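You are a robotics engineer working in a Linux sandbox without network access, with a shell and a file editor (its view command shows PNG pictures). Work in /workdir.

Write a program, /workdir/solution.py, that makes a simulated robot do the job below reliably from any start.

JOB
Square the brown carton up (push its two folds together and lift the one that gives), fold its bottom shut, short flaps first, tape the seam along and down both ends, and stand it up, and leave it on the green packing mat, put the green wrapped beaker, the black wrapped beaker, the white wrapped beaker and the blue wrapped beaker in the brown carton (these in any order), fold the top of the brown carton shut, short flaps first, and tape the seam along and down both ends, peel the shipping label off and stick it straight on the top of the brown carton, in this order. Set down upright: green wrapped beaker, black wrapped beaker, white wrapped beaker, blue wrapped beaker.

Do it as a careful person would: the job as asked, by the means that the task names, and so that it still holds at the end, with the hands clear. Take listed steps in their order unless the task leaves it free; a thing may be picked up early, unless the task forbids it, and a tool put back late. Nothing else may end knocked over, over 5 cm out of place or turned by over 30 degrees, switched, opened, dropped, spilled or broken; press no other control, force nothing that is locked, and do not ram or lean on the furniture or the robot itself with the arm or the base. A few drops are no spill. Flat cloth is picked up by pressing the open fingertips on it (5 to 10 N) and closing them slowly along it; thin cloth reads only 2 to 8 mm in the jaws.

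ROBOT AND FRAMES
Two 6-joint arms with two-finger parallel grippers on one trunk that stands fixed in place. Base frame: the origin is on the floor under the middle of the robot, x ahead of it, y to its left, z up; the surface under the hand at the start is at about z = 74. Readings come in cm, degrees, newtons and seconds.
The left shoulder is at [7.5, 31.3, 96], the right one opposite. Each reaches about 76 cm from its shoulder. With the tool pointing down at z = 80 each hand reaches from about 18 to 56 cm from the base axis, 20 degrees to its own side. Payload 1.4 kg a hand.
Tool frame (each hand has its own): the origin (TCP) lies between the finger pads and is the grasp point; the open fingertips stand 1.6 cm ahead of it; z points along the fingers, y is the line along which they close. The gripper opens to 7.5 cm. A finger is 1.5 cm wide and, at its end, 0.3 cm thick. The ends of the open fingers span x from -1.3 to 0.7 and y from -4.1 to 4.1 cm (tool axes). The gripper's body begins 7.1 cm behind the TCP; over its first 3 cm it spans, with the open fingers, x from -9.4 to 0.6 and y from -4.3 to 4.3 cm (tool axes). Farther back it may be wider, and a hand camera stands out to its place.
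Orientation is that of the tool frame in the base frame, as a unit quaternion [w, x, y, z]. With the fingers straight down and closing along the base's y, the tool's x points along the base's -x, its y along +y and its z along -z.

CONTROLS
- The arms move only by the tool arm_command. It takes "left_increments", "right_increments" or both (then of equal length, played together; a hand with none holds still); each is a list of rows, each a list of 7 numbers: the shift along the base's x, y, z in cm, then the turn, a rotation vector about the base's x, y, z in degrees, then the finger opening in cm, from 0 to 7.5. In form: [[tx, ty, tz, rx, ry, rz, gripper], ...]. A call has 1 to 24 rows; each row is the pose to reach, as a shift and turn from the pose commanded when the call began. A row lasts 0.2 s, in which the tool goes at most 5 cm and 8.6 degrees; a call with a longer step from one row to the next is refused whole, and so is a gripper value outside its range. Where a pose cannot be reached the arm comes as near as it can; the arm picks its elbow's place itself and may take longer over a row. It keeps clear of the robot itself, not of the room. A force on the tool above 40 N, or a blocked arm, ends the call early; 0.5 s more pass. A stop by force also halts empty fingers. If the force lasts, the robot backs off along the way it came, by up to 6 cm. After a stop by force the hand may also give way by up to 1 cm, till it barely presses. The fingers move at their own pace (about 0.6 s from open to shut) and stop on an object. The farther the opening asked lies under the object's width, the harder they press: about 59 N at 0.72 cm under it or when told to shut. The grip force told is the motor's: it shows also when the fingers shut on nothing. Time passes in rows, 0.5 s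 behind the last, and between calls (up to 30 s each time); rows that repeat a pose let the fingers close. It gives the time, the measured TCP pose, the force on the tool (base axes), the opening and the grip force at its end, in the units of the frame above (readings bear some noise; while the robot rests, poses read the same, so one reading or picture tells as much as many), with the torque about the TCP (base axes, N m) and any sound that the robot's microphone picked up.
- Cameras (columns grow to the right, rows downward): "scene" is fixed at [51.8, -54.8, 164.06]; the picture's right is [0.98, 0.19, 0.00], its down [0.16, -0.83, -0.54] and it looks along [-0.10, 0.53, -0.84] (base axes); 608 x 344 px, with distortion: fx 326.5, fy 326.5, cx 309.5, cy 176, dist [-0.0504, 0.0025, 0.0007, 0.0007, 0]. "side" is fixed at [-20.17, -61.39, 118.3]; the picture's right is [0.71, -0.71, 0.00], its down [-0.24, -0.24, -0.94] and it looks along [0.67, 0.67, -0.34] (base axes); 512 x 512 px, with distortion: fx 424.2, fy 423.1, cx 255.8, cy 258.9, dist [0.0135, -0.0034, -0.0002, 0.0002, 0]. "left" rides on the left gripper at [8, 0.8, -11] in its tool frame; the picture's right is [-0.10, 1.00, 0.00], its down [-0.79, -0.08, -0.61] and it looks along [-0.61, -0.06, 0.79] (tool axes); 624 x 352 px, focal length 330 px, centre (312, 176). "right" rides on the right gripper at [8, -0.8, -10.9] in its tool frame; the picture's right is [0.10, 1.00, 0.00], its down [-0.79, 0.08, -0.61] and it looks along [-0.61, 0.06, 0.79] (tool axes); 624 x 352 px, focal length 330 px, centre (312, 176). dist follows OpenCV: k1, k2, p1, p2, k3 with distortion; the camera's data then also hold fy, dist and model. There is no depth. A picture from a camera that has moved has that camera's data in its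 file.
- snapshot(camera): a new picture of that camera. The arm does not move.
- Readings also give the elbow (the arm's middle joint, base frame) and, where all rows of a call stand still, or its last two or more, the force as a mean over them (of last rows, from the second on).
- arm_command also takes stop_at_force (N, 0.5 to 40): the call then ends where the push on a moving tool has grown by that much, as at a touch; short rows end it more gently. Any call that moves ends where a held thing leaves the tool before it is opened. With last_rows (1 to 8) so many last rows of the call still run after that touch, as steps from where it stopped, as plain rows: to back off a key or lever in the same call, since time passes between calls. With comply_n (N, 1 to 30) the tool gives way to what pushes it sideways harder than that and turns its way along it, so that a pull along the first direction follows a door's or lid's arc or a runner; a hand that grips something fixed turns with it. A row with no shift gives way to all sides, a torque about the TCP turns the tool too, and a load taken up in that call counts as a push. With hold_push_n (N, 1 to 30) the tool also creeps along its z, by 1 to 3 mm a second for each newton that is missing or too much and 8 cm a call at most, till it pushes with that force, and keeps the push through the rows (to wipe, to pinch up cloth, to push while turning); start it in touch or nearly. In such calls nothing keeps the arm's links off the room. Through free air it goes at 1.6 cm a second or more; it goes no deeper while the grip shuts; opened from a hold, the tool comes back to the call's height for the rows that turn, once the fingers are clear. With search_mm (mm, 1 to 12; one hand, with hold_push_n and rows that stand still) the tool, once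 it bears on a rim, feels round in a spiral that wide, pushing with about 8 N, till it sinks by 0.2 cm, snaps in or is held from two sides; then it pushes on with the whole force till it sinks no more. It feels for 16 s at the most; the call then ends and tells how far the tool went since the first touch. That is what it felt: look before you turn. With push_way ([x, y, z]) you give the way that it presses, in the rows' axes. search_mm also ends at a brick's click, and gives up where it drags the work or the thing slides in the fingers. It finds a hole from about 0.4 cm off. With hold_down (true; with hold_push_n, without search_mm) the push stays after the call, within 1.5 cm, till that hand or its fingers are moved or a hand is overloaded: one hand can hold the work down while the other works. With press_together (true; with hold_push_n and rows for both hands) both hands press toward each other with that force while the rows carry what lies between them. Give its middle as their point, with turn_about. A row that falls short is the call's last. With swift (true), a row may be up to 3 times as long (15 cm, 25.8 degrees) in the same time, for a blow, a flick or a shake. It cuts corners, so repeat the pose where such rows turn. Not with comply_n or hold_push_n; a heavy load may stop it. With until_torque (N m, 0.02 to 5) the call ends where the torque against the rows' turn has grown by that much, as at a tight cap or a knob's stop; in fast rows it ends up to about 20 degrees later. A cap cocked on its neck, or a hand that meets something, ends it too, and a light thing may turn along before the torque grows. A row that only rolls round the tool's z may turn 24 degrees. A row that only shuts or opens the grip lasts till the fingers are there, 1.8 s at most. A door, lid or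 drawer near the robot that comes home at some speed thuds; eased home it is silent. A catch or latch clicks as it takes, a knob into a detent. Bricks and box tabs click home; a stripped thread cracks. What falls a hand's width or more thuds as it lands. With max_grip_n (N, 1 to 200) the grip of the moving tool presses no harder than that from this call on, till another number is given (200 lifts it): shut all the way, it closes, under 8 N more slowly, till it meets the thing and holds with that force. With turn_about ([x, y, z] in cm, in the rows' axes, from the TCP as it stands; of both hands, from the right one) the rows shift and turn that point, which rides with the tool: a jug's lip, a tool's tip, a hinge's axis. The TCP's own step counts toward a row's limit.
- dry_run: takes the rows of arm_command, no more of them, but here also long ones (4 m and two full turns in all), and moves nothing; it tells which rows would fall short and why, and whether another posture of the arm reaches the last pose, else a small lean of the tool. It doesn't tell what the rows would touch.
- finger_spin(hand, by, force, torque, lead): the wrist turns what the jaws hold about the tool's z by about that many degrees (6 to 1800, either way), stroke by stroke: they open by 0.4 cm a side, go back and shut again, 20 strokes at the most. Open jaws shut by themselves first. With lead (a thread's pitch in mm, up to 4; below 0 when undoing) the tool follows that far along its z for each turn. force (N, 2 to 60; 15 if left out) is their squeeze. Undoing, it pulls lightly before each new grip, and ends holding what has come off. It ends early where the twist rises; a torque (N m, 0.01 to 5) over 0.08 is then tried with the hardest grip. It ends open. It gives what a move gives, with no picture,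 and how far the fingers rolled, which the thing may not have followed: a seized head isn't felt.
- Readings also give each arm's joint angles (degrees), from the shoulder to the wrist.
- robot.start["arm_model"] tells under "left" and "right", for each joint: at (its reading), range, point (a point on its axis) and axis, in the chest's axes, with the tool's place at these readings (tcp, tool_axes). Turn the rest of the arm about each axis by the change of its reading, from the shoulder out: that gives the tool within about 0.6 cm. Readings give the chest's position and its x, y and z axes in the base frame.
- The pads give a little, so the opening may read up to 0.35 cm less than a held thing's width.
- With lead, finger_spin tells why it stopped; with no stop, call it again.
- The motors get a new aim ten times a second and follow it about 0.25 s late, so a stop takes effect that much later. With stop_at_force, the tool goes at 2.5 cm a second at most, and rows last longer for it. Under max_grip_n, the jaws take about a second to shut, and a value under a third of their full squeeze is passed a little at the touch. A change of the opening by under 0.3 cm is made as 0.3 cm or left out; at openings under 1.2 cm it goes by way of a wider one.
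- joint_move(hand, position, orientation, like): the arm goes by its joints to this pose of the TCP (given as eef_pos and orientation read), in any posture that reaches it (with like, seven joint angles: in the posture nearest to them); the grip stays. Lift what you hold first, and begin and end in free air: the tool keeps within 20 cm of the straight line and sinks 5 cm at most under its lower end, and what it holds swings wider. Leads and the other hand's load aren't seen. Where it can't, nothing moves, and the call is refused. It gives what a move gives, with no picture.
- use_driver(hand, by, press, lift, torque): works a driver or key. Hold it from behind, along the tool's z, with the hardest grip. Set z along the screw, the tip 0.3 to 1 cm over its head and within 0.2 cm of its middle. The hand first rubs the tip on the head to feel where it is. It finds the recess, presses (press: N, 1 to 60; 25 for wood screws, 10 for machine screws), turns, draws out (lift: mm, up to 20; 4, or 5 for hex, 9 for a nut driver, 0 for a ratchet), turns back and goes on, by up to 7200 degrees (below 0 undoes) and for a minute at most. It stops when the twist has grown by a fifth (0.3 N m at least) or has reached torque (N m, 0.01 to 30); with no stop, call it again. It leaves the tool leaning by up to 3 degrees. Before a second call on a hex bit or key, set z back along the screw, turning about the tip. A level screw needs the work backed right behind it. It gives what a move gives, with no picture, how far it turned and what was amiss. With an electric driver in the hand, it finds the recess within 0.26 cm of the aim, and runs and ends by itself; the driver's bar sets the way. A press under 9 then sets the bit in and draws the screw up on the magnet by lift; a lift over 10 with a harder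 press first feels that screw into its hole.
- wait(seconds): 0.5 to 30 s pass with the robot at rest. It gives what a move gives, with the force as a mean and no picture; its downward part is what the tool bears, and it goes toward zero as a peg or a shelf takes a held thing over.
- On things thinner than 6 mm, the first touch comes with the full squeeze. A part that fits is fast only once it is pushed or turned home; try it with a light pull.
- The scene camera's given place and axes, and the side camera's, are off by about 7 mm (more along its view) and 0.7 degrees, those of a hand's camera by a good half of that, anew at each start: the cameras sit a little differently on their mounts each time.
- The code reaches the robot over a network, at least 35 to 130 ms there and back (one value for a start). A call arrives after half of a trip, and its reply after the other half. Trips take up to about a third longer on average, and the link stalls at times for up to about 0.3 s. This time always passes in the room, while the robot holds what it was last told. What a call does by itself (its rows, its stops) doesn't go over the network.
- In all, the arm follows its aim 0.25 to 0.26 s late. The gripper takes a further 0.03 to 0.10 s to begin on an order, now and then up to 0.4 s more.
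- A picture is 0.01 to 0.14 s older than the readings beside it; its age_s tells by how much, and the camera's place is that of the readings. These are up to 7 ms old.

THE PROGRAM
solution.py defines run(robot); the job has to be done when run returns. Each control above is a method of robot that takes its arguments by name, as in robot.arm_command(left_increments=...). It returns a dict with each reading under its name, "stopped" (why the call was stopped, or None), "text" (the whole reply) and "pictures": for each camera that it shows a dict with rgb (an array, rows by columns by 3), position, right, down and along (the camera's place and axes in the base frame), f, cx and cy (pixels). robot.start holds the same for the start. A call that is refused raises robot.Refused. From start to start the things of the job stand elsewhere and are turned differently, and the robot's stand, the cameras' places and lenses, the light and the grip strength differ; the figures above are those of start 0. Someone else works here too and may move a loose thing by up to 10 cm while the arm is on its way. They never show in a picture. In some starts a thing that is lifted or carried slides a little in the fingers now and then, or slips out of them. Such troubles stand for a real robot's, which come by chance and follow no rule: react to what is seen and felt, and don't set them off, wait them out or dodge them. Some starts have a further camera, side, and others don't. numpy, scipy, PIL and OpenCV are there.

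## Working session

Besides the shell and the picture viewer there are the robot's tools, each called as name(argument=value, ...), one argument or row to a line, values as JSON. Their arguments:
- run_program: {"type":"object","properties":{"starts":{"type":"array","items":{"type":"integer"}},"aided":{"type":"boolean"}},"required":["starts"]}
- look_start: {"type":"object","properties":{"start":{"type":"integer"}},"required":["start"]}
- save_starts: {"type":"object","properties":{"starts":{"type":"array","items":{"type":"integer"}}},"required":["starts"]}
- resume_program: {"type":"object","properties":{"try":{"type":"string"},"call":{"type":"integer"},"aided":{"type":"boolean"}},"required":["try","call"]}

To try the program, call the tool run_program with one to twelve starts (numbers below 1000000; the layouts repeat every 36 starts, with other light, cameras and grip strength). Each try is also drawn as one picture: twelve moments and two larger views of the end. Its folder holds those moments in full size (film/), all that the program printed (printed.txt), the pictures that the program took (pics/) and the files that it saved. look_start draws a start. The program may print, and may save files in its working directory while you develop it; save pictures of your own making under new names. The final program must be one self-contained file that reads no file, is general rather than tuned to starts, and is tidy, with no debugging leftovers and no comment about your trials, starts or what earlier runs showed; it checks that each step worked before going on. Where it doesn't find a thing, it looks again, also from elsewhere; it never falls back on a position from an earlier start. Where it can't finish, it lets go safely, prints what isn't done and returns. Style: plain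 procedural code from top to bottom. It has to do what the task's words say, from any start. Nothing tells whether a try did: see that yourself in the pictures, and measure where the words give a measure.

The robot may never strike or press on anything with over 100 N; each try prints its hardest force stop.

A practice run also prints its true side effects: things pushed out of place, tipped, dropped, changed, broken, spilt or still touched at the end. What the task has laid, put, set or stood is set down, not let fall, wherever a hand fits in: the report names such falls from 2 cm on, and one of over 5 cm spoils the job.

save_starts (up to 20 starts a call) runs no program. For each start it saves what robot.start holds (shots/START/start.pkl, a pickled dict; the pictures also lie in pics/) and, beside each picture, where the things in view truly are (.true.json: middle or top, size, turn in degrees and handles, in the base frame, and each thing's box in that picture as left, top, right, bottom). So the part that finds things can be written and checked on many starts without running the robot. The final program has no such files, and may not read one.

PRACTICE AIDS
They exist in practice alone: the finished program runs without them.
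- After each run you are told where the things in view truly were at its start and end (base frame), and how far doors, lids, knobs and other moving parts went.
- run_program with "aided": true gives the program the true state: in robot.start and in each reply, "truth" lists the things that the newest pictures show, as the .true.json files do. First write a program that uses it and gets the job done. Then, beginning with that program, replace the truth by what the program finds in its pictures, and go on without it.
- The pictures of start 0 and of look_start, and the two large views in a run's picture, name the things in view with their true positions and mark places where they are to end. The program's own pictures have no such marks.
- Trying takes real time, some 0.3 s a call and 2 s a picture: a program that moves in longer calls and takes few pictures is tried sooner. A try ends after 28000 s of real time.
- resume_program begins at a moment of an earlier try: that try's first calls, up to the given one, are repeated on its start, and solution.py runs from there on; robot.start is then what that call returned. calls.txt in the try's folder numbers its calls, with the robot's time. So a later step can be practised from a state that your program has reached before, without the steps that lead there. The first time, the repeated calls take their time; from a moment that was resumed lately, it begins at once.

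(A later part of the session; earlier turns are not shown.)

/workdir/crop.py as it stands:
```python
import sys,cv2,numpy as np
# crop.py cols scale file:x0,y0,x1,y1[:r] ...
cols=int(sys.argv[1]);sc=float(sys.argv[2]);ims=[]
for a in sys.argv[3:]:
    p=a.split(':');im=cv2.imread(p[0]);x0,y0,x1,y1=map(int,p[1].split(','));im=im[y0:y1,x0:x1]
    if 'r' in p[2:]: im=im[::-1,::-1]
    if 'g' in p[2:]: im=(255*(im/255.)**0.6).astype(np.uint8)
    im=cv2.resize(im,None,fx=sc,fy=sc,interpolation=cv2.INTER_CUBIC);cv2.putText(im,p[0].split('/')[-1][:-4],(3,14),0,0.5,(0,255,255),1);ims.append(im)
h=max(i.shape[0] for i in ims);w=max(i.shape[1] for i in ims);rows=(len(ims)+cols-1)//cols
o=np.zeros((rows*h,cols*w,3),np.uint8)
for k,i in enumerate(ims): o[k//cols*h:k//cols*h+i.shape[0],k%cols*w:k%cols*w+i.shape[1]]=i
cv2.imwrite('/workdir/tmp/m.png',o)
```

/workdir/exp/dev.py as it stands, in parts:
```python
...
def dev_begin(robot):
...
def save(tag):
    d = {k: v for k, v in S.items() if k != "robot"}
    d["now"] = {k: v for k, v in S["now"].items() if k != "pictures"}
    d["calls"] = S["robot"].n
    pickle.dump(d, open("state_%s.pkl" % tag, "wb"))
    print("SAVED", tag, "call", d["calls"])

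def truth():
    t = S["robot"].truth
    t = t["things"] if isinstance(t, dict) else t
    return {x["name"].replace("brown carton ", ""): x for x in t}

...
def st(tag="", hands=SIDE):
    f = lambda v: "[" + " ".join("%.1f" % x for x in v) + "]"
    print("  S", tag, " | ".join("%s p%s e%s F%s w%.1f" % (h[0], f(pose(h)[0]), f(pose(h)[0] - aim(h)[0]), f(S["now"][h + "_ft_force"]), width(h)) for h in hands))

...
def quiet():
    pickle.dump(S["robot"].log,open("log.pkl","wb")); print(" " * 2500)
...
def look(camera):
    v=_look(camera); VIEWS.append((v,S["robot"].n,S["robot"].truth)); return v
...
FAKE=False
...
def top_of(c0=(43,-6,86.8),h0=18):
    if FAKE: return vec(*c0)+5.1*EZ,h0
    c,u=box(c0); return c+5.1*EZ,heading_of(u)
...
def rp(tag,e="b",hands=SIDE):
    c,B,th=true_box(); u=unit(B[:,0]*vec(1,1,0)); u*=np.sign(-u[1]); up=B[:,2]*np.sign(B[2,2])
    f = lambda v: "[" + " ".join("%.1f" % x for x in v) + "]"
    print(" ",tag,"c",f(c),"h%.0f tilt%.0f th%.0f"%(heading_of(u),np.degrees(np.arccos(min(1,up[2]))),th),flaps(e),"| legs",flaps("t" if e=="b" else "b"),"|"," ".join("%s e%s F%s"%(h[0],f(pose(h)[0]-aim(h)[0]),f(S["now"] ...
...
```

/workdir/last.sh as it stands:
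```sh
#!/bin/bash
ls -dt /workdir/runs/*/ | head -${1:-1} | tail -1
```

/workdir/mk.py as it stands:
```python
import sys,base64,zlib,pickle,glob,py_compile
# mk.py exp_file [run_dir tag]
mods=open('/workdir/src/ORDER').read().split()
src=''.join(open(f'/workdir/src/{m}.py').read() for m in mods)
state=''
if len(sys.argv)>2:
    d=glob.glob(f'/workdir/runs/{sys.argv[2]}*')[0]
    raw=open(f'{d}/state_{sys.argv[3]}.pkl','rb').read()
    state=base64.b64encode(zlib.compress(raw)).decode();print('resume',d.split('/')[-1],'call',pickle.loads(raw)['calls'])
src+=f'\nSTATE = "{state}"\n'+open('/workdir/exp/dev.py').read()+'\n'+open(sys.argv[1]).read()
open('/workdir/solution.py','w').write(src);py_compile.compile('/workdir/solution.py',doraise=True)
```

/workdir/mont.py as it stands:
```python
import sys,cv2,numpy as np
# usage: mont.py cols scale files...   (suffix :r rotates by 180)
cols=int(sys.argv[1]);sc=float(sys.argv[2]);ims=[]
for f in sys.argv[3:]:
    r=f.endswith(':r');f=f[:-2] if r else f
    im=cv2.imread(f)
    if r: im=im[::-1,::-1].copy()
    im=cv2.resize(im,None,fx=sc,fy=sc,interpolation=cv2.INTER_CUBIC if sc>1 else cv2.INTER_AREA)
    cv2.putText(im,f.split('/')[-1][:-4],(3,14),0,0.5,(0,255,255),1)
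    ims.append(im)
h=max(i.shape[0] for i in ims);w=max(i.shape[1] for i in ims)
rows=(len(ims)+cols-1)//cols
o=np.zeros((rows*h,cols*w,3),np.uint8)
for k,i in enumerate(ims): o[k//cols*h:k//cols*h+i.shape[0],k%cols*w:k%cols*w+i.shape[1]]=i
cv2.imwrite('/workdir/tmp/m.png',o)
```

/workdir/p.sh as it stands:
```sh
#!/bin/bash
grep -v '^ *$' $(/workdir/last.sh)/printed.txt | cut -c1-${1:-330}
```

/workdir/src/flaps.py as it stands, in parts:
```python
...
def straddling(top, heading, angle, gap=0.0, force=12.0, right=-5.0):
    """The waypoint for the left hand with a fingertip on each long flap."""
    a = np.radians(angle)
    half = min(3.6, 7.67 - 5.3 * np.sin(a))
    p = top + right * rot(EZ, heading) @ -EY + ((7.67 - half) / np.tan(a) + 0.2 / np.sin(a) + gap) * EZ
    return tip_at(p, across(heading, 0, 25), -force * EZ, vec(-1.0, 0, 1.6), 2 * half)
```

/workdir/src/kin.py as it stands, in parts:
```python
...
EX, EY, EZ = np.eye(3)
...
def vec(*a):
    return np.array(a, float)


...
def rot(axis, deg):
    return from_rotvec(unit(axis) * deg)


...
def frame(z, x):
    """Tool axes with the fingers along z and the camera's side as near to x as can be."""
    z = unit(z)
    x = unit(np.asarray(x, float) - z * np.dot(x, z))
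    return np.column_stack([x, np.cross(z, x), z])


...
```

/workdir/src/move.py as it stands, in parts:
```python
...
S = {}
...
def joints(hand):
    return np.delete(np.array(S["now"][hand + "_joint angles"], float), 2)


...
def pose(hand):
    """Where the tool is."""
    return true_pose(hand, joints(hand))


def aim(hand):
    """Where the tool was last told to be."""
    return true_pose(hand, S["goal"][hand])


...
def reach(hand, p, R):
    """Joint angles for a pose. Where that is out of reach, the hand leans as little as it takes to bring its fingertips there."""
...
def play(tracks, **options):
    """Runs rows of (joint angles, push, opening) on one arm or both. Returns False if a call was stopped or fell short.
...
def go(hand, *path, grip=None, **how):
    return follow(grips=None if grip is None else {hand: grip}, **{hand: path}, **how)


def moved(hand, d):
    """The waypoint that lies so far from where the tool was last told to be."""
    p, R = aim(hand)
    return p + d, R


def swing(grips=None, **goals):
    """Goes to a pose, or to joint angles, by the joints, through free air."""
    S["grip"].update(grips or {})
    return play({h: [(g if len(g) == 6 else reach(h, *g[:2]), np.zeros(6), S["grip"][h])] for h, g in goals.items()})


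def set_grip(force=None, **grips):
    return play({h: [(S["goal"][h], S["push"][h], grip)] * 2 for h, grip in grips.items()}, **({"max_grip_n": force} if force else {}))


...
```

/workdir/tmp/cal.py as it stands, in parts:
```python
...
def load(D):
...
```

View /workdir/tmp/m.png

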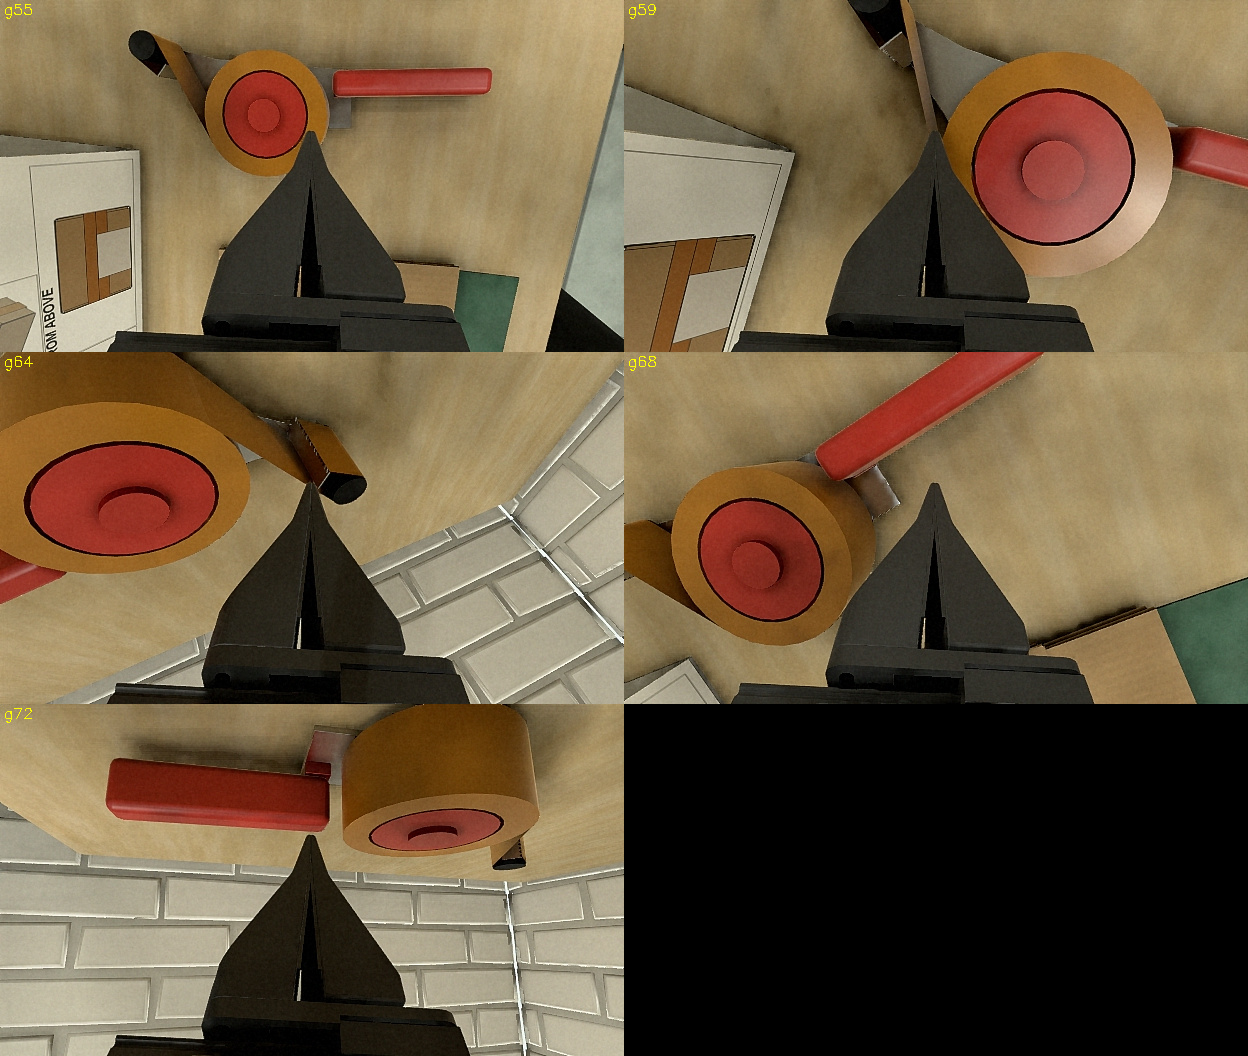

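```bash
cd /workdir && python3 crop.py 2 5 tmp/g55.png:115,15,235,135 tmp/g59.png:210,0,330,120 tmp/g64.png:255,45,375,165 tmp/g72.png:450,70,570,190
```

```text
(no output)
```

View /workdir/tmp/m.png

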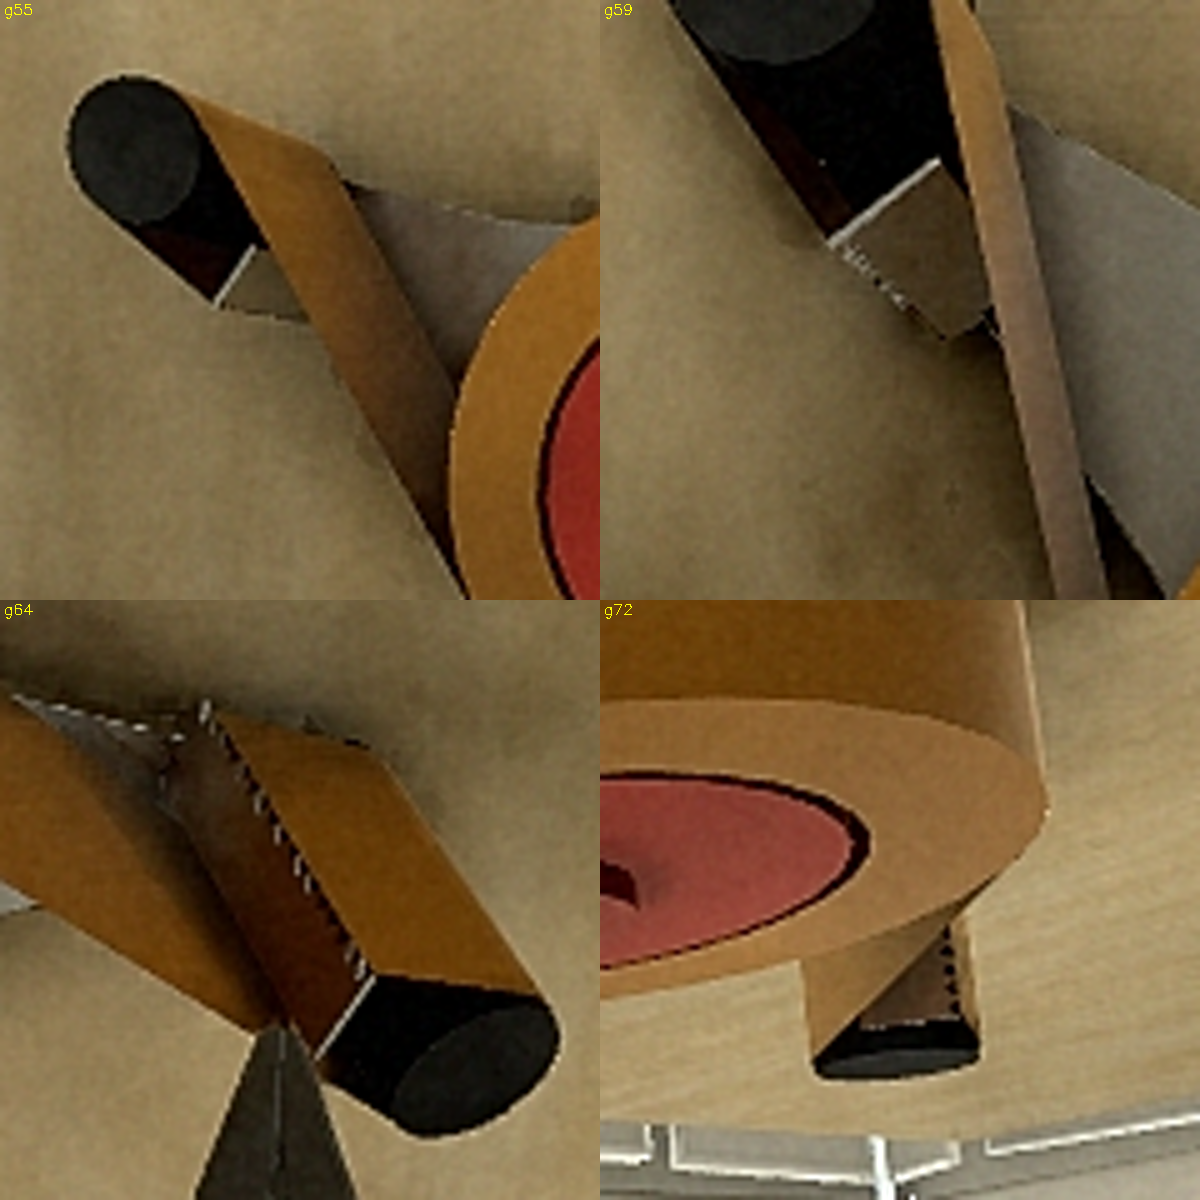

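```bash
cd /workdir && python3 - <<'E'
import json,glob,pickle,numpy as np
for s in range(36):
    d=pickle.load(open(f'/workdir/shots/{s}/start.pkl','rb'))
    T={}
    for f in glob.glob(f'/workdir/shots/{s}/**/*.true.json',recursive=True):
        t=json.load(open(f)); t=t['things'] if isinstance(t,dict) else t
        for x in t: T[x['name']]=x
    m=T['green packing mat']['top']; g=T.get('red tape gun')
    print(s,'side' in d['pictures'],m[:2],(np.round(np.array(g['centre'][:2])-m[:2],1),g.get('turn',g.get('yaw'))) if g else '',end=' | ' if s%3<2 else '\n')
    if g: G=g
print(G)
E
```

```text
0 True [42.5, -15.0]  | 1 True [42.5, -5.0]  | 2 True [42.5, -20.0] 
3 True [47.5, -15.0]  | 4 True [52.5, -20.0]  | 5 True [52.5, -15.0] 
6 True [47.5, -10.0]  | 7 True [47.5, -5.0]  | 8 True [47.5, -15.0] 
9 True [42.5, -10.0]  | 10 True [52.5, -20.0]  | 11 True [52.5, -25.0] 
12 True [42.5, -20.0]  | 13 True [47.5, -15.0]  | 14 True [42.5, -10.0] 
15 True [37.5, -15.0]  | 16 True [52.5, -20.0]  | 17 True [42.5, -5.0] 
18 True [37.5, -10.0]  | 19 True [42.5, -20.0]  | 20 True [42.5, -25.0] 
21 True [47.5, -25.0]  | 22 True [47.5, -15.0]  | 23 True [47.5, -15.0] 
24 True [47.5, -10.0]  | 25 True [42.5, -10.0]  | 26 True [37.5, -15.0] 
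27 True [37.5, -10.0]  | 28 True [52.5, -15.0]  | 29 True [37.5, -10.0] 
30 True [37.5, -15.0]  | 31 True [47.5, -15.0]  | 32 True [52.5, -15.0] 
33 True [47.5, -20.0]  | 34 True [47.5, -10.0]  | 35 True [42.5, -25.0] Traceback (most recent call last):
  File "<stdin>", line 11, in <module>
NameError: name 'G' is not defined. Did you mean: 'g'?
```

```bash
cd /workdir && ls shots/1 shots/1/pics; python3 - <<'E'
import json,glob
for f in glob.glob('/workdir/shots/1/**/*.true.json',recursive=True)[:1]:
    t=json.load(open(f)); print(str(t)[:700])
E
grep -h "tape gun" runs/*/printed.txt | head -3; python3 mont.py 4 0.5 $(for s in 0 1 11 15 20 21 28 29 5 7 35 18; do ls shots/$s/pics/*scene.png; done)
```

```text
shots/1:
pics
start.pkl

shots/1/pics:
000_left.json
000_left.png
000_left.true.json
000_right.json
000_right.png
000_right.true.json
000_scene.json
000_scene.png
000_scene.true.json
000_side.json
000_side.png
000_side.true.json
{'time_s': 0.0, 'things': [{'name': 'brown carton', 'centre': [45.6, -1.2, 74.4], 'size': [22.0, 10.1, 0.4], 'yaw': -87.0, 'tilt': 0, 'foot_top_z': [74.2, 74.5], 'box': [213, 321, 242, 330]}, {'name': 'green packing mat', 'top': [42.5, -5.0, 74.2], 'size': [42.0, 29.0], 'yaw': -90.0}, {'name': 'green wrapped beaker', 'centre': [39.5, 22.9, 77.6], 'size': [5.3, 5.3, 7.2], 'yaw': 113.0, 'tilt': 0, 'foot_top_z': [74.0, 81.2], 'box': [182, 316, 216, 365]}, {'name': 'brown carton inside', 'top': [41.1, -1.4, 82.0], 'size': [20.8, 13.8], 'yaw': -87.0}, {'name': 'black wrapped beaker', 'centre': [30.7, 34.4, 77.6], 'size': [5.3, 5.3, 7.2], 'yaw': -84.0, 'tilt': 0, 'foot_top_z': [74.0, 81.2], 'box':
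[{'name': 'red tape gun', 'centre': [42.4, -51.5, 76.9], 'size': [30.7, 12.5, 5.8], 'yaw': 1.0, 'tilt': 0, 'foot_top_z': [74.0, 79.8], 'handles': [[33.1, -53.4, 76.9]]}]
[{'name': 'red tape gun', 'centre': [42.4, -51.5, 76.9], 'size': [30.7, 12.5, 5.8], 'yaw': 1.0, 'tilt': 0, 'foot_top_z': [74.0, 79.8], 'handles': [[33.1, -53.4, 76.9]]}]
[{'name': 'red tape gun', 'centre': [42.4, -51.5, 76.9], 'size': [30.7, 12.5, 5.8], 'yaw': 1.0, 'tilt': 0, 'foot_top_z': [74.0, 79.8], 'handles': [[33.1, -53.4, 76.9]]}]
```

View /workdir/tmp/m.png

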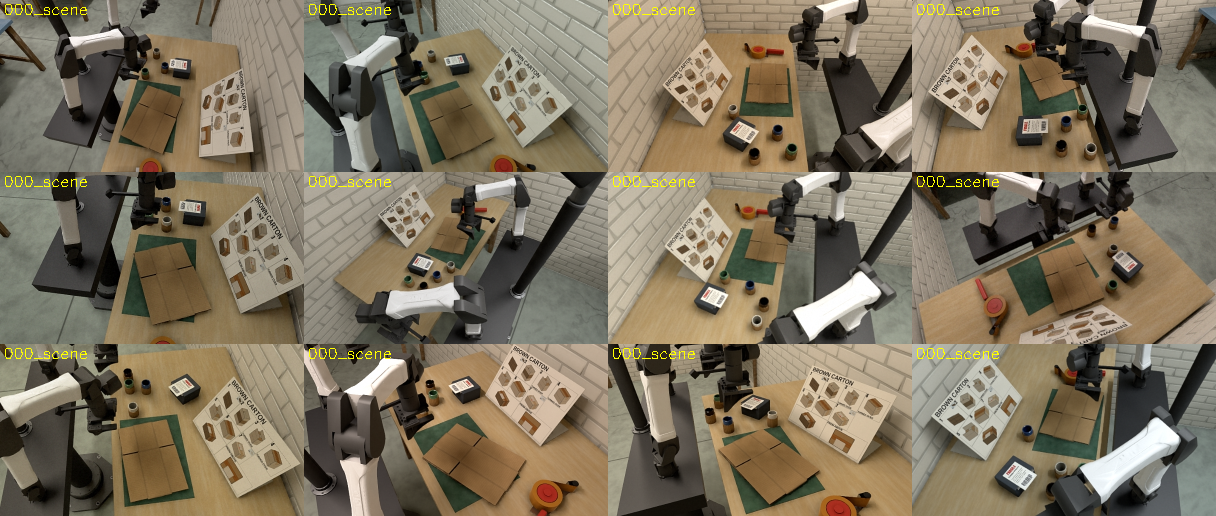

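```bash
cd /workdir && cat > src/tape.py <<'E'


# ---------------------------------------------------------------- the tape gun

ROLLER = vec(14.1, -4.8, 0)
GUN_MASS_AT = vec(2.0, 0, 0)
GUN_WEIGHT = 3.5


def gun_grip(along, lean, backward):
    """The tool's pose in the gun's frame, with the pads on the handle; backward has the camera on the roller's side."""
    return vec(along, -1.65, 0), frame(rot(EY, -lean) @ -EZ, EX if backward else -EX)


def holding(gun, grip, weight=1.0, force=(0, 0, 0)):
    """The waypoint that has the gun at a pose, bearing so much of its weight and pushing with the roller."""
    centre, axes = gun
    load = weight * GUN_WEIGHT * EZ
    torque = np.cross(axes @ (GUN_MASS_AT - grip[0]), load) + np.cross(axes @ (ROLLER - grip[0]), force)
    return centre + axes @ grip[0], axes @ grip[1], np.append(load + force, torque / 100)


def held_gun(grip):
    p, R = pose("right")
    axes = R @ grip[1].T
    return p - axes @ grip[0], axes


def lifted(gun, by):
    return gun[0] + by * EZ, gun[1]


def take_gun(gun, grip):
    p, R, _ = holding(gun, grip)
    swing(right=(p - 9 * R[:, 2] + 3 * EZ, R), grips={"right": 5.5})
    go("right", (p - 4 * R[:, 2], R), (p, R), step=1.5)
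    set_grip(right=0)


def leave_gun(gun, grip):
    go("right", holding(lifted(gun, 0.5), grip), holding(gun, grip, 0), step=0.6)
    set_grip(right=5.5)
    p, R = aim("right")
    go("right", (p - 4 * R[:, 2], R), (p - 9 * R[:, 2] + 3 * EZ, R))


def turn_gun(gun, goal, grip):
    take_gun(gun, grip)
    go("right", holding(lifted(gun, 1.2), grip), holding(lifted(goal, 1.2), grip), step=1.5, turn=5)
    leave_gun(goal, grip)


def upright_gun(roller, way, tilt):
    """The gun's pose with its roller at a point, rolling along a way, the handle ahead by an angle."""
    axes = np.column_stack([-EZ, -way, np.cross(EZ, way)]) @ rot(EZ, tilt)
    return roller - axes @ ROLLER, axes
E
echo "kin const move see calib steps flaps tape" > src/ORDER
cat >> exp/dev.py <<'E'
def true_gun(c=(50.5,-42.4,76.9),yaw=5):
    g=None if FAKE else truth().get("red tape gun")
    if g: c,yaw=g["centre"],g["yaw"]
    return vec(*c),rot(EZ,yaw)
def others():
    for n,x in truth().items():
        if "tape" in n: print("    ",{k:v for k,v in x.items() if k not in("box","size")})
E
cat > exp/e18.py <<'E'
def run(robot):
    dev_begin(robot)
    look("scene")
    gun=true_gun()
    nat,rev=gun_grip(-5.5,12,False),gun_grip(-5.0,20,True)
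    A=rot(EZ,55); goal=(vec(43,-48,76.9)-A@nat[0],A)
    turn_gun(gun,goal,nat); look("scene"); look("right"); others(); print(goal[0])
    gun=true_gun(goal[0],55)
    take_gun(gun,rev); st("grip",["right"])
    go("right",holding(lifted(gun,2),rev),holding(lifted(gun,12),rev),step=1.5,rest=3); look("scene"); look("right"); others(); st("lift",["right"]); print(held_gun(rev)[0])
    top,h=top_of((41,-8,86.8),15); way=rot(EZ,h)@EY
    w=holding(upright_gun(top-20*way-3*EZ,way,0),rev)
    play({"right":[(reach("right",*w[:2]),w[2],0)]}); go("right",w,rest=3)
    look("scene"); look("right"); look("left"); look("side"); others(); st("up"); print(held_gun(rev)[0],joints("right"))
    save("gun")
    quiet()
E
python3 mk.py exp/e18.py 054 held && python3 fake.py | tail -5; python3 - <<'E'
exec(open('/workdir/tmp/lib.py').read())
print(upright_gun(vec(0,0,0),EY,30))
E
cat tmp/lib.py
```

```text
resume 054_start1 call 135
fake ok
(array([ 0.  ,  2.89, 14.61]), array([[ 0.  ,  0.  , -1.  ],
       [-0.5 , -0.87,  0.  ],
       [-0.87,  0.5 ,  0.  ]]))
import sys
G={}
src=''.join(open(f'/workdir/src/{m}.py').read() for m in open('/workdir/src/ORDER').read().split())
exec(src,G)
globals().update({k:v for k,v in G.items() if not k.startswith('__')})
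import pickle
def tri(obs):
    A=np.zeros((3,3));b=np.zeros(3)
    for v,px in obs:
        d=unit(local_rays(v,px)[0]@v['axes'].T);M=np.eye(3)-np.outer(d,d);A+=M;b+=M@v['at']
    p=np.linalg.solve(A,b)
    return p,[np.round(project(v,p)-px,1) for v,px in obs]
```

resume_program(
  try="054_start1",
  call=135,
  aided=true,
)

```text
start 1: the program ran to its end; ended at 349 s after 23 calls; force stops 0; side effects: carton back bottom is still touched; carton front bottom is still touched; pc gun is still touched; picture: runs/055_start1/film.png
truly, at the start (base frame, cm): brown carton middle [45.6, -1.2, 74.4], turned -87.0 degrees; green packing mat top [42.5, -5.0, 74.2], turned -90.0 degrees; green wrapped beaker middle [39.5, 22.9, 77.6], turned 113.0 degrees; brown carton inside top [41.1, -1.4, 82.0], turned -87.0 degrees; black wrapped beaker middle [30.7, 34.4, 77.6], turned -84.0 degrees; white wrapped beaker middle [49.7, 40.9, 77.6], turned -169.0 degrees; blue wrapped beaker middle [38.9, 33.4, 77.6], turned 131.0 degrees; shipping label middle [60.2, 26.6, 81.5], turned -99.0 degrees; brown carton left bottom flap middle [37.0, 2.0, 75.0], turned to 0.0 degrees (shut 90.0, open 0.0); brown carton front bottom flap middle [36.7, -1.6, 74.4], turned to 0.0 degrees (shut 90.0, open 0.0); brown carton left wall middle [45.4, 2.3, 75.0], turned to 2.0 degrees (shut 90.0, open 0.0); brown carton back bottom flap middle [37.4, -16.5, 75.3], turned to 0.0 degrees (shut 90.0, open 0.0); brown carton back wall middle [46.3, -16.1, 75.3], turned to 178.0 degrees (shut 90.0, open 0.0); brown carton left top flap middle [53.9, 2.7, 75.0], turned to 0.0 degrees (shut 90.0, open 0.0); brown carton front top flap middle [54.5, -0.8, 74.4], turned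 to 0.0 degrees (shut 90.0, open 0.0); brown carton right wall middle [46.5, -19.7, 74.6], turned to 2.0 degrees (shut 90.0, open 0.0)
truly, at the end (base frame, cm): brown carton middle [33.7, -9.9, 86.8], turned -75.0 degrees; green wrapped beaker middle [39.5, 22.9, 77.6], turned 113.0 degrees; brown carton inside top [41.1, -8.0, 91.3], turned -75.0 degrees; black wrapped beaker middle [30.7, 34.4, 77.6], turned -84.0 degrees; white wrapped beaker middle [49.7, 40.9, 77.6], turned -169.0 degrees; blue wrapped beaker middle [38.9, 33.4, 77.6], turned 131.0 degrees; shipping label middle [60.2, 26.6, 81.5], turned -99.0 degrees; brown carton left bottom flap middle [39.2, -1.0, 91.5], turned to 90.0 degrees (shut 90.0, open 0.0); red tape gun middle [47.0, -31.9, 102.6], turned 142.0 degrees; brown carton left wall middle [38.3, 2.7, 86.8], turned to 89.0 degrees (shut 90.0, open 0.0); brown carton front bottom flap middle [37.4, -9.0, 91.9], turned to 90.3 degrees (shut 90.0, open 0.0); brown carton back bottom flap middle [44.9, -7.2, 91.9], turned to 90.1 degrees (shut 90.0, open 0.0); brown carton back wall middle [48.6, -6.3, 86.8], turned to 91.0 degrees (shut 90.0, open 0.0); brown carton right bottom flap middle [43.1, -15.2, 91.5], turned to 90.0 degrees (shut 90.0, open 0.0); brown carton left top flap middle [38.3, 2.7, 78.3], turned to -0.0 degrees (shut 90.0, open 0.0); brown carton front top flap middle [33.9, -9.9, 78.0], turned to 2.5 degrees (shut 90.0, open 0.0)
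truly, parts that move: brown carton left bottom flap turns from 90 (shut) to 0 (open) degrees: 0 at the start, 0 to 90 on the way, 90 at the end; brown carton front bottom flap turns from 90 (shut) to 0 (open) degrees: 0 at the start, -1.4 to 90.3 on the way, 90.3 at the end; brown carton left wall turns from 90 (shut) to 0 (open) degrees: 2 at the start, 2 to 91.7 on the way, 89 at the end; brown carton back bottom flap turns from 90 (shut) to 0 (open) degrees: 0 at the start, -1.5 to 90.3 on the way, 90.1 at the end; brown carton back wall turns from 90 (shut) to 0 (open) degrees: 178 at the start, 88.3 to 178 on the way, 91 at the end; brown carton left top flap turns from 90 (shut) to 0 (open) degrees: 0 at the start, 0 to 0 on the way, -0 at the end; brown carton front top flap turns from 90 (shut) to 0 (open) degrees: 0 at the start, 0 to 4.8 on the way, 2.5 at the end; brown carton right wall turns from 90 (shut) to 0 (open) degrees: 2 at the start, 2 to 91.7 on the way, 89 at the end
```

```bash
cd /workdir && ./p.sh; python3 mont.py 3 0.7 $(ls $(./last.sh)/pics/*.png | tail -9)
```

```text
     {'name': 'red tape gun', 'centre': [44.3, -42.5, 76.9], 'yaw': 55.0, 'tilt': 0, 'foot_top_z': [74.0, 79.8], 'handles': [[40.3, -51.1, 76.9]]}
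[ 44.8  -42.55  76.9 ]
  S grip r p[42.8 -47.6 76.9] e[-0.0 -0.0 -0.0] F[0.5 -2.2 2.1] w2.2
     {'name': 'red tape gun', 'centre': [43.9, -42.1, 88.6], 'yaw': 55.0, 'tilt': 0, 'foot_top_z': [85.7, 91.6], 'handles': [[40.0, -50.7, 88.7]]}
  S lift r p[42.8 -47.3 88.7] e[0.0 0.3 -0.2] F[1.5 -0.8 -3.9] w2.2
[ 44.29 -42.23  88.74]
     {'name': 'red tape gun', 'centre': [47.0, -31.9, 102.6], 'yaw': 142.0, 'tilt': 89, 'foot_top_z': [87.1, 118.1], 'handles': [[46.7, -30.3, 111.9]]}
  S up l p[39.2 -1.0 93.5] e[-0.2 0.3 0.4] F[0.3 0.6 18.0] w4.8 | r p[46.7 -30.5 107.3] e[-0.3 0.0 -0.8] F[0.7 -0.8 -4.2] w2.2
[ 46.94 -32.06 102.24] [ -6.8  -9.3 117.8  10.1  70.8  -8.6]
SAVED gun call 158
```

View /workdir/tmp/m.png

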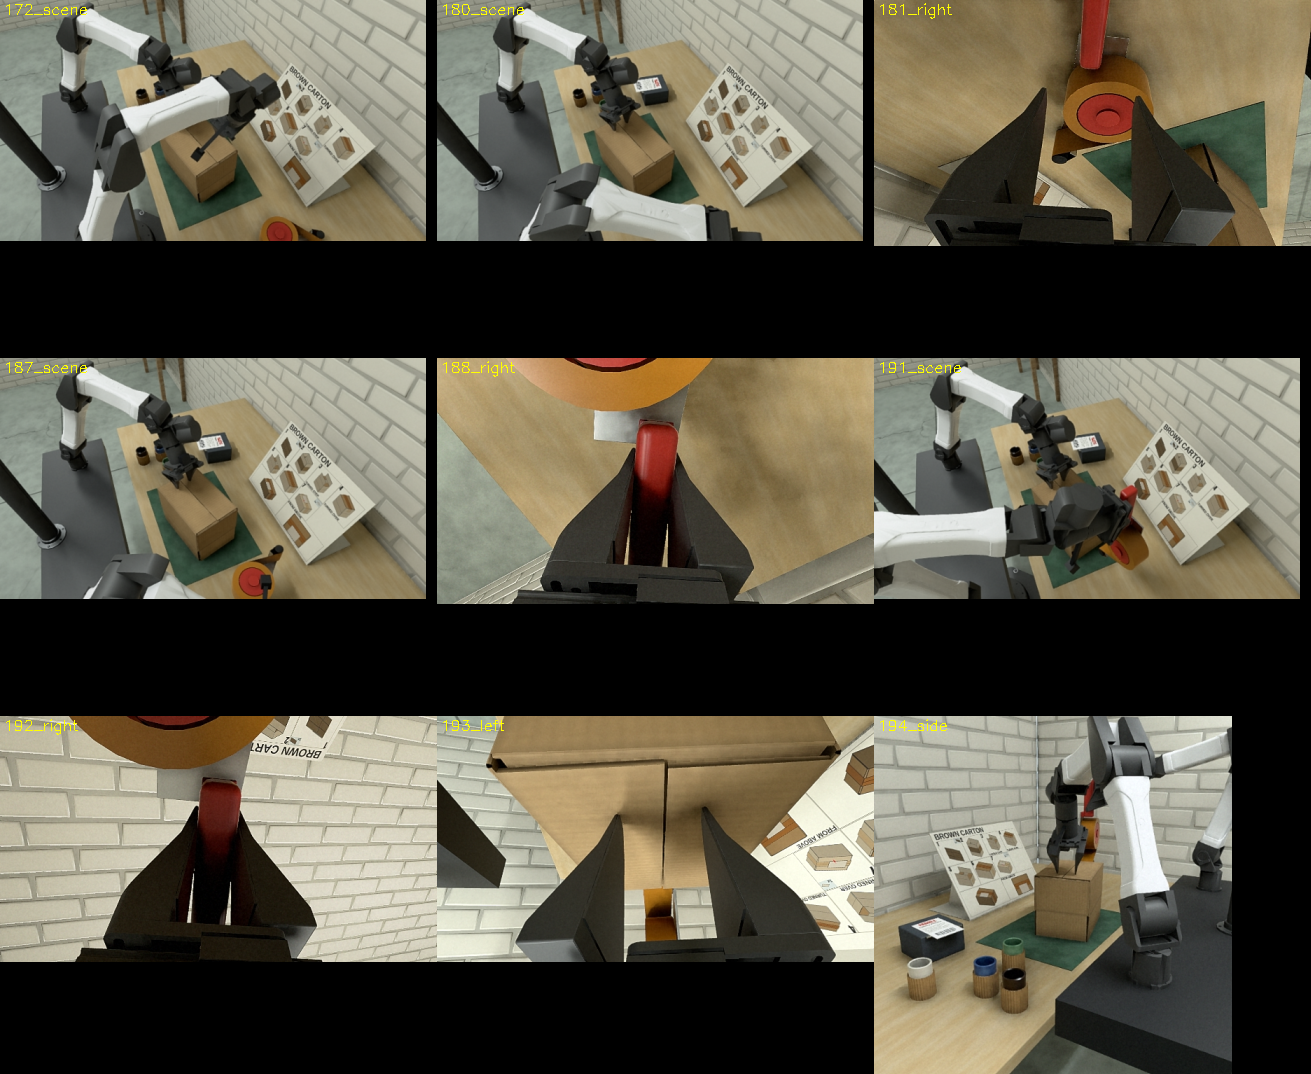

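```bash
cd /workdir && sed -i 's/GUN_WEIGHT = 3.5/GUN_WEIGHT = 4.2/' src/tape.py
cat > exp/e19.py <<'E'
def run(robot):
    dev_begin(robot)
    look("scene")
    rev=gun_grip(-5.0,20,True)
    top,h=top_of((41,-8,86.8),15); way=rot(EZ,h)@EY; top=top+0.17*EZ; side=np.cross(way,EZ)
    def w(u,z,a,fu,fz): return holding(upright_gun(top+u*way+z*EZ,way,a),rev,1,fu*way+fz*EZ)
    def tell(tag):
        c,A=held_gun(rev); d=c+A@ROLLER-top
        print(tag,"u%.1f s%.1f z%.1f a%.0f"%(d@way,d@side,d[2],np.degrees(np.arctan2(-A[:,0]@way,-A[2,0]))),"F %.1f %.1f %.1f"%tuple(np.array([way,side,EZ])@S["now"]["right_ft_force"]),end=" ")
        if not FAKE: rp("",hands=())
    go("left",straddling(top-0.17*EZ,h,90,0,20))
    go("right",w(-15,-5.5,0,0,0),w(-12.55,-5.5,0,0,0),w(-12.55,-5.5,0,5,0),step=1,rest=2); tell("on"); look("scene"); others()
    for z in (-3.5,-1.5):
        go("right",w(-12.55,z,0,5,1),step=0.6); tell("z%.1f"%z)
    look("scene"); look("left"); others()
    for b in (20,45,70,90):
        r=np.radians(b); f=5
        go("right",w(-11.1-1.3*np.cos(r),-0.2+1.35*np.sin(r),b/6,f*np.cos(r)+2*np.sin(r),-f*np.sin(r)+2*np.cos(r)),step=0.6); tell("b%d"%b)
    look("scene"); look("left"); others()
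    for u in (-8,-5,-2):
        go("right",w(u,1.2,15,2,-7),step=0.7); tell("u%d"%u)
    look("scene"); look("left"); look("side"); others()
    save("half")
    quiet()
E
python3 mk.py exp/e19.py 055 gun && python3 fake.py | tail -5
```

```text
resume 055_start1 call 158
fake ok
```

resume_program(
  try="055_start1",
  call=158,
  aided=true,
)

```text
start 1: the program ran to its end; ended at 372 s after 20 calls; force stops 0; side effects: carton back bottom is still touched; carton front bottom is still touched; pc gun is still touched; picture: runs/056_start1/film.png
truly, at the start (base frame, cm): brown carton middle [45.6, -1.2, 74.4], turned -87.0 degrees; green packing mat top [42.5, -5.0, 74.2], turned -90.0 degrees; green wrapped beaker middle [39.5, 22.9, 77.6], turned 113.0 degrees; brown carton inside top [41.1, -1.4, 82.0], turned -87.0 degrees; black wrapped beaker middle [30.7, 34.4, 77.6], turned -84.0 degrees; white wrapped beaker middle [49.7, 40.9, 77.6], turned -169.0 degrees; blue wrapped beaker middle [38.9, 33.4, 77.6], turned 131.0 degrees; shipping label middle [60.2, 26.6, 81.5], turned -99.0 degrees; brown carton left bottom flap middle [37.0, 2.0, 75.0], turned to 0.0 degrees (shut 90.0, open 0.0); brown carton front bottom flap middle [36.7, -1.6, 74.4], turned to 0.0 degrees (shut 90.0, open 0.0); brown carton left wall middle [45.4, 2.3, 75.0], turned to 2.0 degrees (shut 90.0, open 0.0); brown carton back bottom flap middle [37.4, -16.5, 75.3], turned to 0.0 degrees (shut 90.0, open 0.0); brown carton back wall middle [46.3, -16.1, 75.3], turned to 178.0 degrees (shut 90.0, open 0.0); brown carton left top flap middle [53.9, 2.7, 75.0], turned to 0.0 degrees (shut 90.0, open 0.0); brown carton front top flap middle [54.5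, -0.8, 74.4], turned to 0.0 degrees (shut 90.0, open 0.0); brown carton right wall middle [46.5, -19.7, 74.6], turned to 2.0 degrees (shut 90.0, open 0.0)
truly, at the end (base frame, cm): brown carton middle [33.8, -9.9, 86.8], turned -75.0 degrees; green wrapped beaker middle [39.5, 22.9, 77.6], turned 113.0 degrees; brown carton inside top [41.2, -7.9, 91.3], turned -75.0 degrees; black wrapped beaker middle [30.7, 34.4, 77.6], turned -84.0 degrees; white wrapped beaker middle [49.7, 40.9, 77.6], turned -169.0 degrees; blue wrapped beaker middle [38.9, 33.4, 77.6], turned 131.0 degrees; shipping label middle [60.2, 26.6, 81.5], turned -99.0 degrees; brown carton left bottom flap middle [39.3, -1.0, 91.5], turned to 90.1 degrees (shut 90.0, open 0.0); red tape gun middle [41.8, -10.2, 108.2], turned -70.0 degrees; brown carton left wall middle [38.4, 2.8, 86.8], turned to 88.9 degrees (shut 90.0, open 0.0); brown carton front bottom flap middle [37.5, -8.9, 91.9], turned to 90.3 degrees (shut 90.0, open 0.0); brown carton back bottom flap middle [45.0, -7.2, 91.9], turned to 90.3 degrees (shut 90.0, open 0.0); brown carton back wall middle [48.7, -6.2, 86.8], turned to 91.1 degrees (shut 90.0, open 0.0); brown carton right bottom flap middle [43.2, -15.2, 91.5], turned to 90.2 degrees (shut 90.0, open 0.0); brown carton left top flap middle [38.4, 2.7, 78.3], turned to -0.0 degrees (shut 90.0, open 0.0); brown carton front top flap middle [33.9, -9.9, 78.0], turned to 1.9 degrees (shut 90.0, open 0.0)
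truly, parts that move: brown carton left bottom flap turns from 90 (shut) to 0 (open) degrees: 0 at the start, 0 to 90.1 on the way, 90.1 at the end; brown carton front bottom flap turns from 90 (shut) to 0 (open) degrees: 0 at the start, 0 to 90.3 on the way, 90.3 at the end; brown carton left wall turns from 90 (shut) to 0 (open) degrees: 2 at the start, 2 to 89 on the way, 88.9 at the end; brown carton back bottom flap turns from 90 (shut) to 0 (open) degrees: 0 at the start, 0 to 90.3 on the way, 90.3 at the end; brown carton back wall turns from 90 (shut) to 0 (open) degrees: 178 at the start, 91 to 178 on the way, 91.1 at the end; brown carton left top flap turns from 90 (shut) to 0 (open) degrees: 0 at the start, 0 to 0 on the way, -0 at the end; brown carton front top flap turns from 90 (shut) to 0 (open) degrees: 0 at the start, 0 to 2.7 on the way, 1.9 at the end; brown carton right wall turns from 90 (shut) to 0 (open) degrees: 2 at the start, 2 to 89 on the way, 89 at the end
```

```bash
cd /workdir && ./p.sh; python3 mont.py 3 0.7 $(ls $(./last.sh)/pics/*.png | tail -8)
```

```text
on u-12.4 s-0.3 z-5.9 a-0 F -5.6 0.2 -3.3    c [41.3 -8.1 86.8] h15 tilt0 th89 b=90 f=90 l=90 r=90 | legs f=2 l=-0 | 
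     {'name': 'red tape gun', 'centre': [45.5, -24.9, 100.7], 'yaw': -54.0, 'tilt': 90, 'foot_top_z': [85.2, 116.1], 'handles': [[45.0, -23.1, 110.0]]}
   #163 heard: rip
z-3.5 u-12.3 s-0.2 z-3.5 a-0 F -4.5 -1.4 -6.4    c [41.3 -8.1 86.8] h15 tilt0 th89 b=90 f=90 l=90 r=90 | legs f=2 l=-0 | 
   #164 heard: rip
z-1.5 u-12.3 s-0.1 z-1.3 a-0 F -4.4 -0.4 -5.3    c [41.3 -8.1 86.8] h15 tilt0 th89 b=90 f=90 l=90 r=90 | legs f=2 l=-0 | 
     {'name': 'red tape gun', 'centre': [45.5, -24.9, 105.2], 'yaw': -28.0, 'tilt': 91, 'foot_top_z': [89.7, 120.7], 'handles': [[44.9, -23.1, 114.6]]}
   #167 heard: rip
b20 u-6.2 s-0.6 z1.0 a-4 F 0.3 0.5 -4.4    c [41.3 -8.0 86.8] h15 tilt0 th89 b=90 f=90 l=90 r=90 | legs f=2 l=-0 | 
b45 u-5.6 s-0.5 z1.0 a-1 F -0.3 -0.3 -3.0    c [41.3 -8.1 86.8] h15 tilt0 th89 b=90 f=90 l=90 r=90 | legs f=2 l=-0 | 
   #169 heard: rip
b70 u-6.0 s-0.2 z0.9 a4 F -0.1 -1.3 -1.0    c [41.3 -8.1 86.8] h15 tilt0 th89 b=90 f=90 l=90 r=90 | legs f=2 l=-0 | 
b90 u-7.4 s0.0 z0.8 a10 F -0.5 -0.4 1.6    c [41.3 -8.1 86.8] h15 tilt0 th89 b=90 f=90 l=90 r=90 | legs f=2 l=-0 | 
     {'name': 'red tape gun', 'centre': [43.8, -17.4, 108.1], 'yaw': -66.0, 'tilt': 91, 'foot_top_z': [91.8, 124.3], 'handles': [[42.6, -14.2, 117.0]]}
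u-8 u-6.1 s0.0 z0.9 a12 F -0.2 -0.7 1.9    c [41.3 -8.1 86.8] h15 tilt0 th89 b=90 f=90 l=90 r=90 | legs f=2 l=-0 | 
   #174 heard: rip
u-5 u-3.0 s0.2 z1.0 a12 F -1.4 -0.5 0.7    c [41.3 -8.1 86.8] h15 tilt0 th89 b=90 f=90 l=90 r=90 | legs f=2 l=-0 | 
   #175 heard: rip
u-2 u-0.3 s0.1 z0.9 a13 F -3.0 -0.7 0.4    c [41.3 -8.1 86.8] h15 tilt0 th89 b=90 f=90 l=90 r=90 | legs f=2 l=-0 | 
     {'name': 'red tape gun', 'centre': [41.8, -10.2, 108.2], 'yaw': -70.0, 'tilt': 91, 'foot_top_z': [91.8, 124.6], 'handles': [[40.7, -6.6, 116.9]]}
SAVED half call 178
```

View /workdir/tmp/m.png

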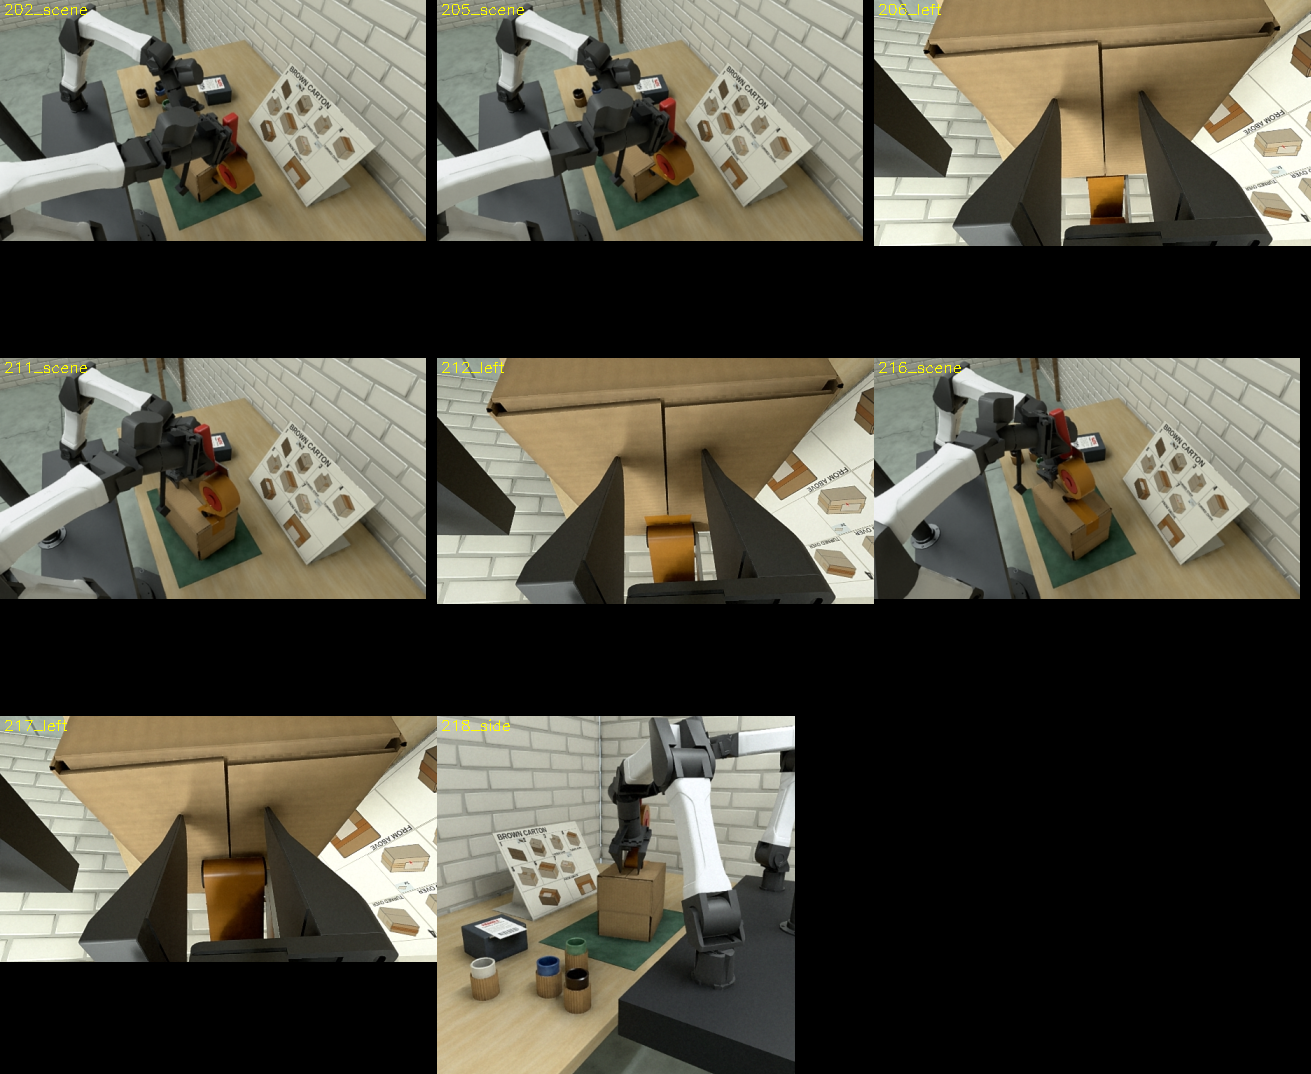

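```bash
cd /workdir && R=$(./last.sh); python3 crop.py 2 4 $R/pics/216_scene.png:200,150,360,310 $R/pics/212_left.png:230,180,390,340
cat > exp/e20.py <<'E'
def run(robot):
    dev_begin(robot)
    look("scene")
    rev=gun_grip(-5.0,20,True)
    top,h=top_of((41,-8,86.8),15); way=rot(EZ,h)@EY; top=top+0.17*EZ; side=np.cross(way,EZ)
    def w(u,z,a,fu,fz): return holding(upright_gun(top+u*way+z*EZ,way,a),rev,1,fu*way+fz*EZ)
    def tell(tag):
        c,A=held_gun(rev); d=c+A@ROLLER-top
        print(tag,"u%.1f s%.1f z%.1f a%.0f"%(d@way,d@side,d[2],np.degrees(np.arctan2(-A[:,0]@way,-A[2,0]))),"F %.1f %.1f %.1f"%tuple(np.array([way,side,EZ])@S["now"]["right_ft_force"]),end=" ")
        if not FAKE: look("scene"); rp("",hands=())
    go("left",straddling(top-0.17*EZ,h,90,0,20))
    go("right",w(-15,-5.5,0,0,0),w(-12.55,-5.5,0,0,0),w(-12.55,-5.5,0,4,0),w(-12.55,-2.2,0,4,0.5),w(-12.55,-1.8,0,1.5,0.5),
       w(-12.4,-0.5,0,1,0.5),w(-12,0.6,2,0.7,-0.3),w(-11,1.2,4,0.3,-1.5),w(-10.5,1.2,6,0.3,-6),step=0.6); tell("corner")
    go("right",w(-1,1.2,8,0.5,-7),step=0.8); tell("half"); look("left")
    go("left",straddling(top-0.17*EZ,h,90,0,0),straddling(top-0.17*EZ,h,90,2,0),straddling(top-0.17*EZ,h,90,4,0,-22),step=1.5); tell("free"); look("left")
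    go("left",moved("left",10*way)); save("half")
    go("right",w(9.5,1.2,40,0.5,-7),w(10.3,1.2,42,0.5,-3),step=0.8,turn=3); tell("end")
    go("right",w(11.2,1.2,42,0.3,-1.5),w(12.1,0.7,42,0,-1),w(12.55,-0.5,42,-0.7,-0.5),w(12.55,-1.5,42,-1.5,-0.5),step=0.5); tell("over")
    go("right",w(12.55,-5.5,42,-1.5,-0.5),step=0.6); tell("down"); look("side"); save("down")
    for a in (32,22,12):
        go("right",w(12.55+(42-a)*0.035,-5.5,a,-1.5,-0.5),step=0.6,turn=3); tell("a%d"%a); look("side")
    go("right",w(17,-5.5,12,0,0),step=1); tell("off"); look("side");look("left")
    others()
    quiet()
E
python3 mk.py exp/e20.py 055 gun && python3 fake.py | tail -5
```

```text
resume 055_start1 call 158
fake ok
```

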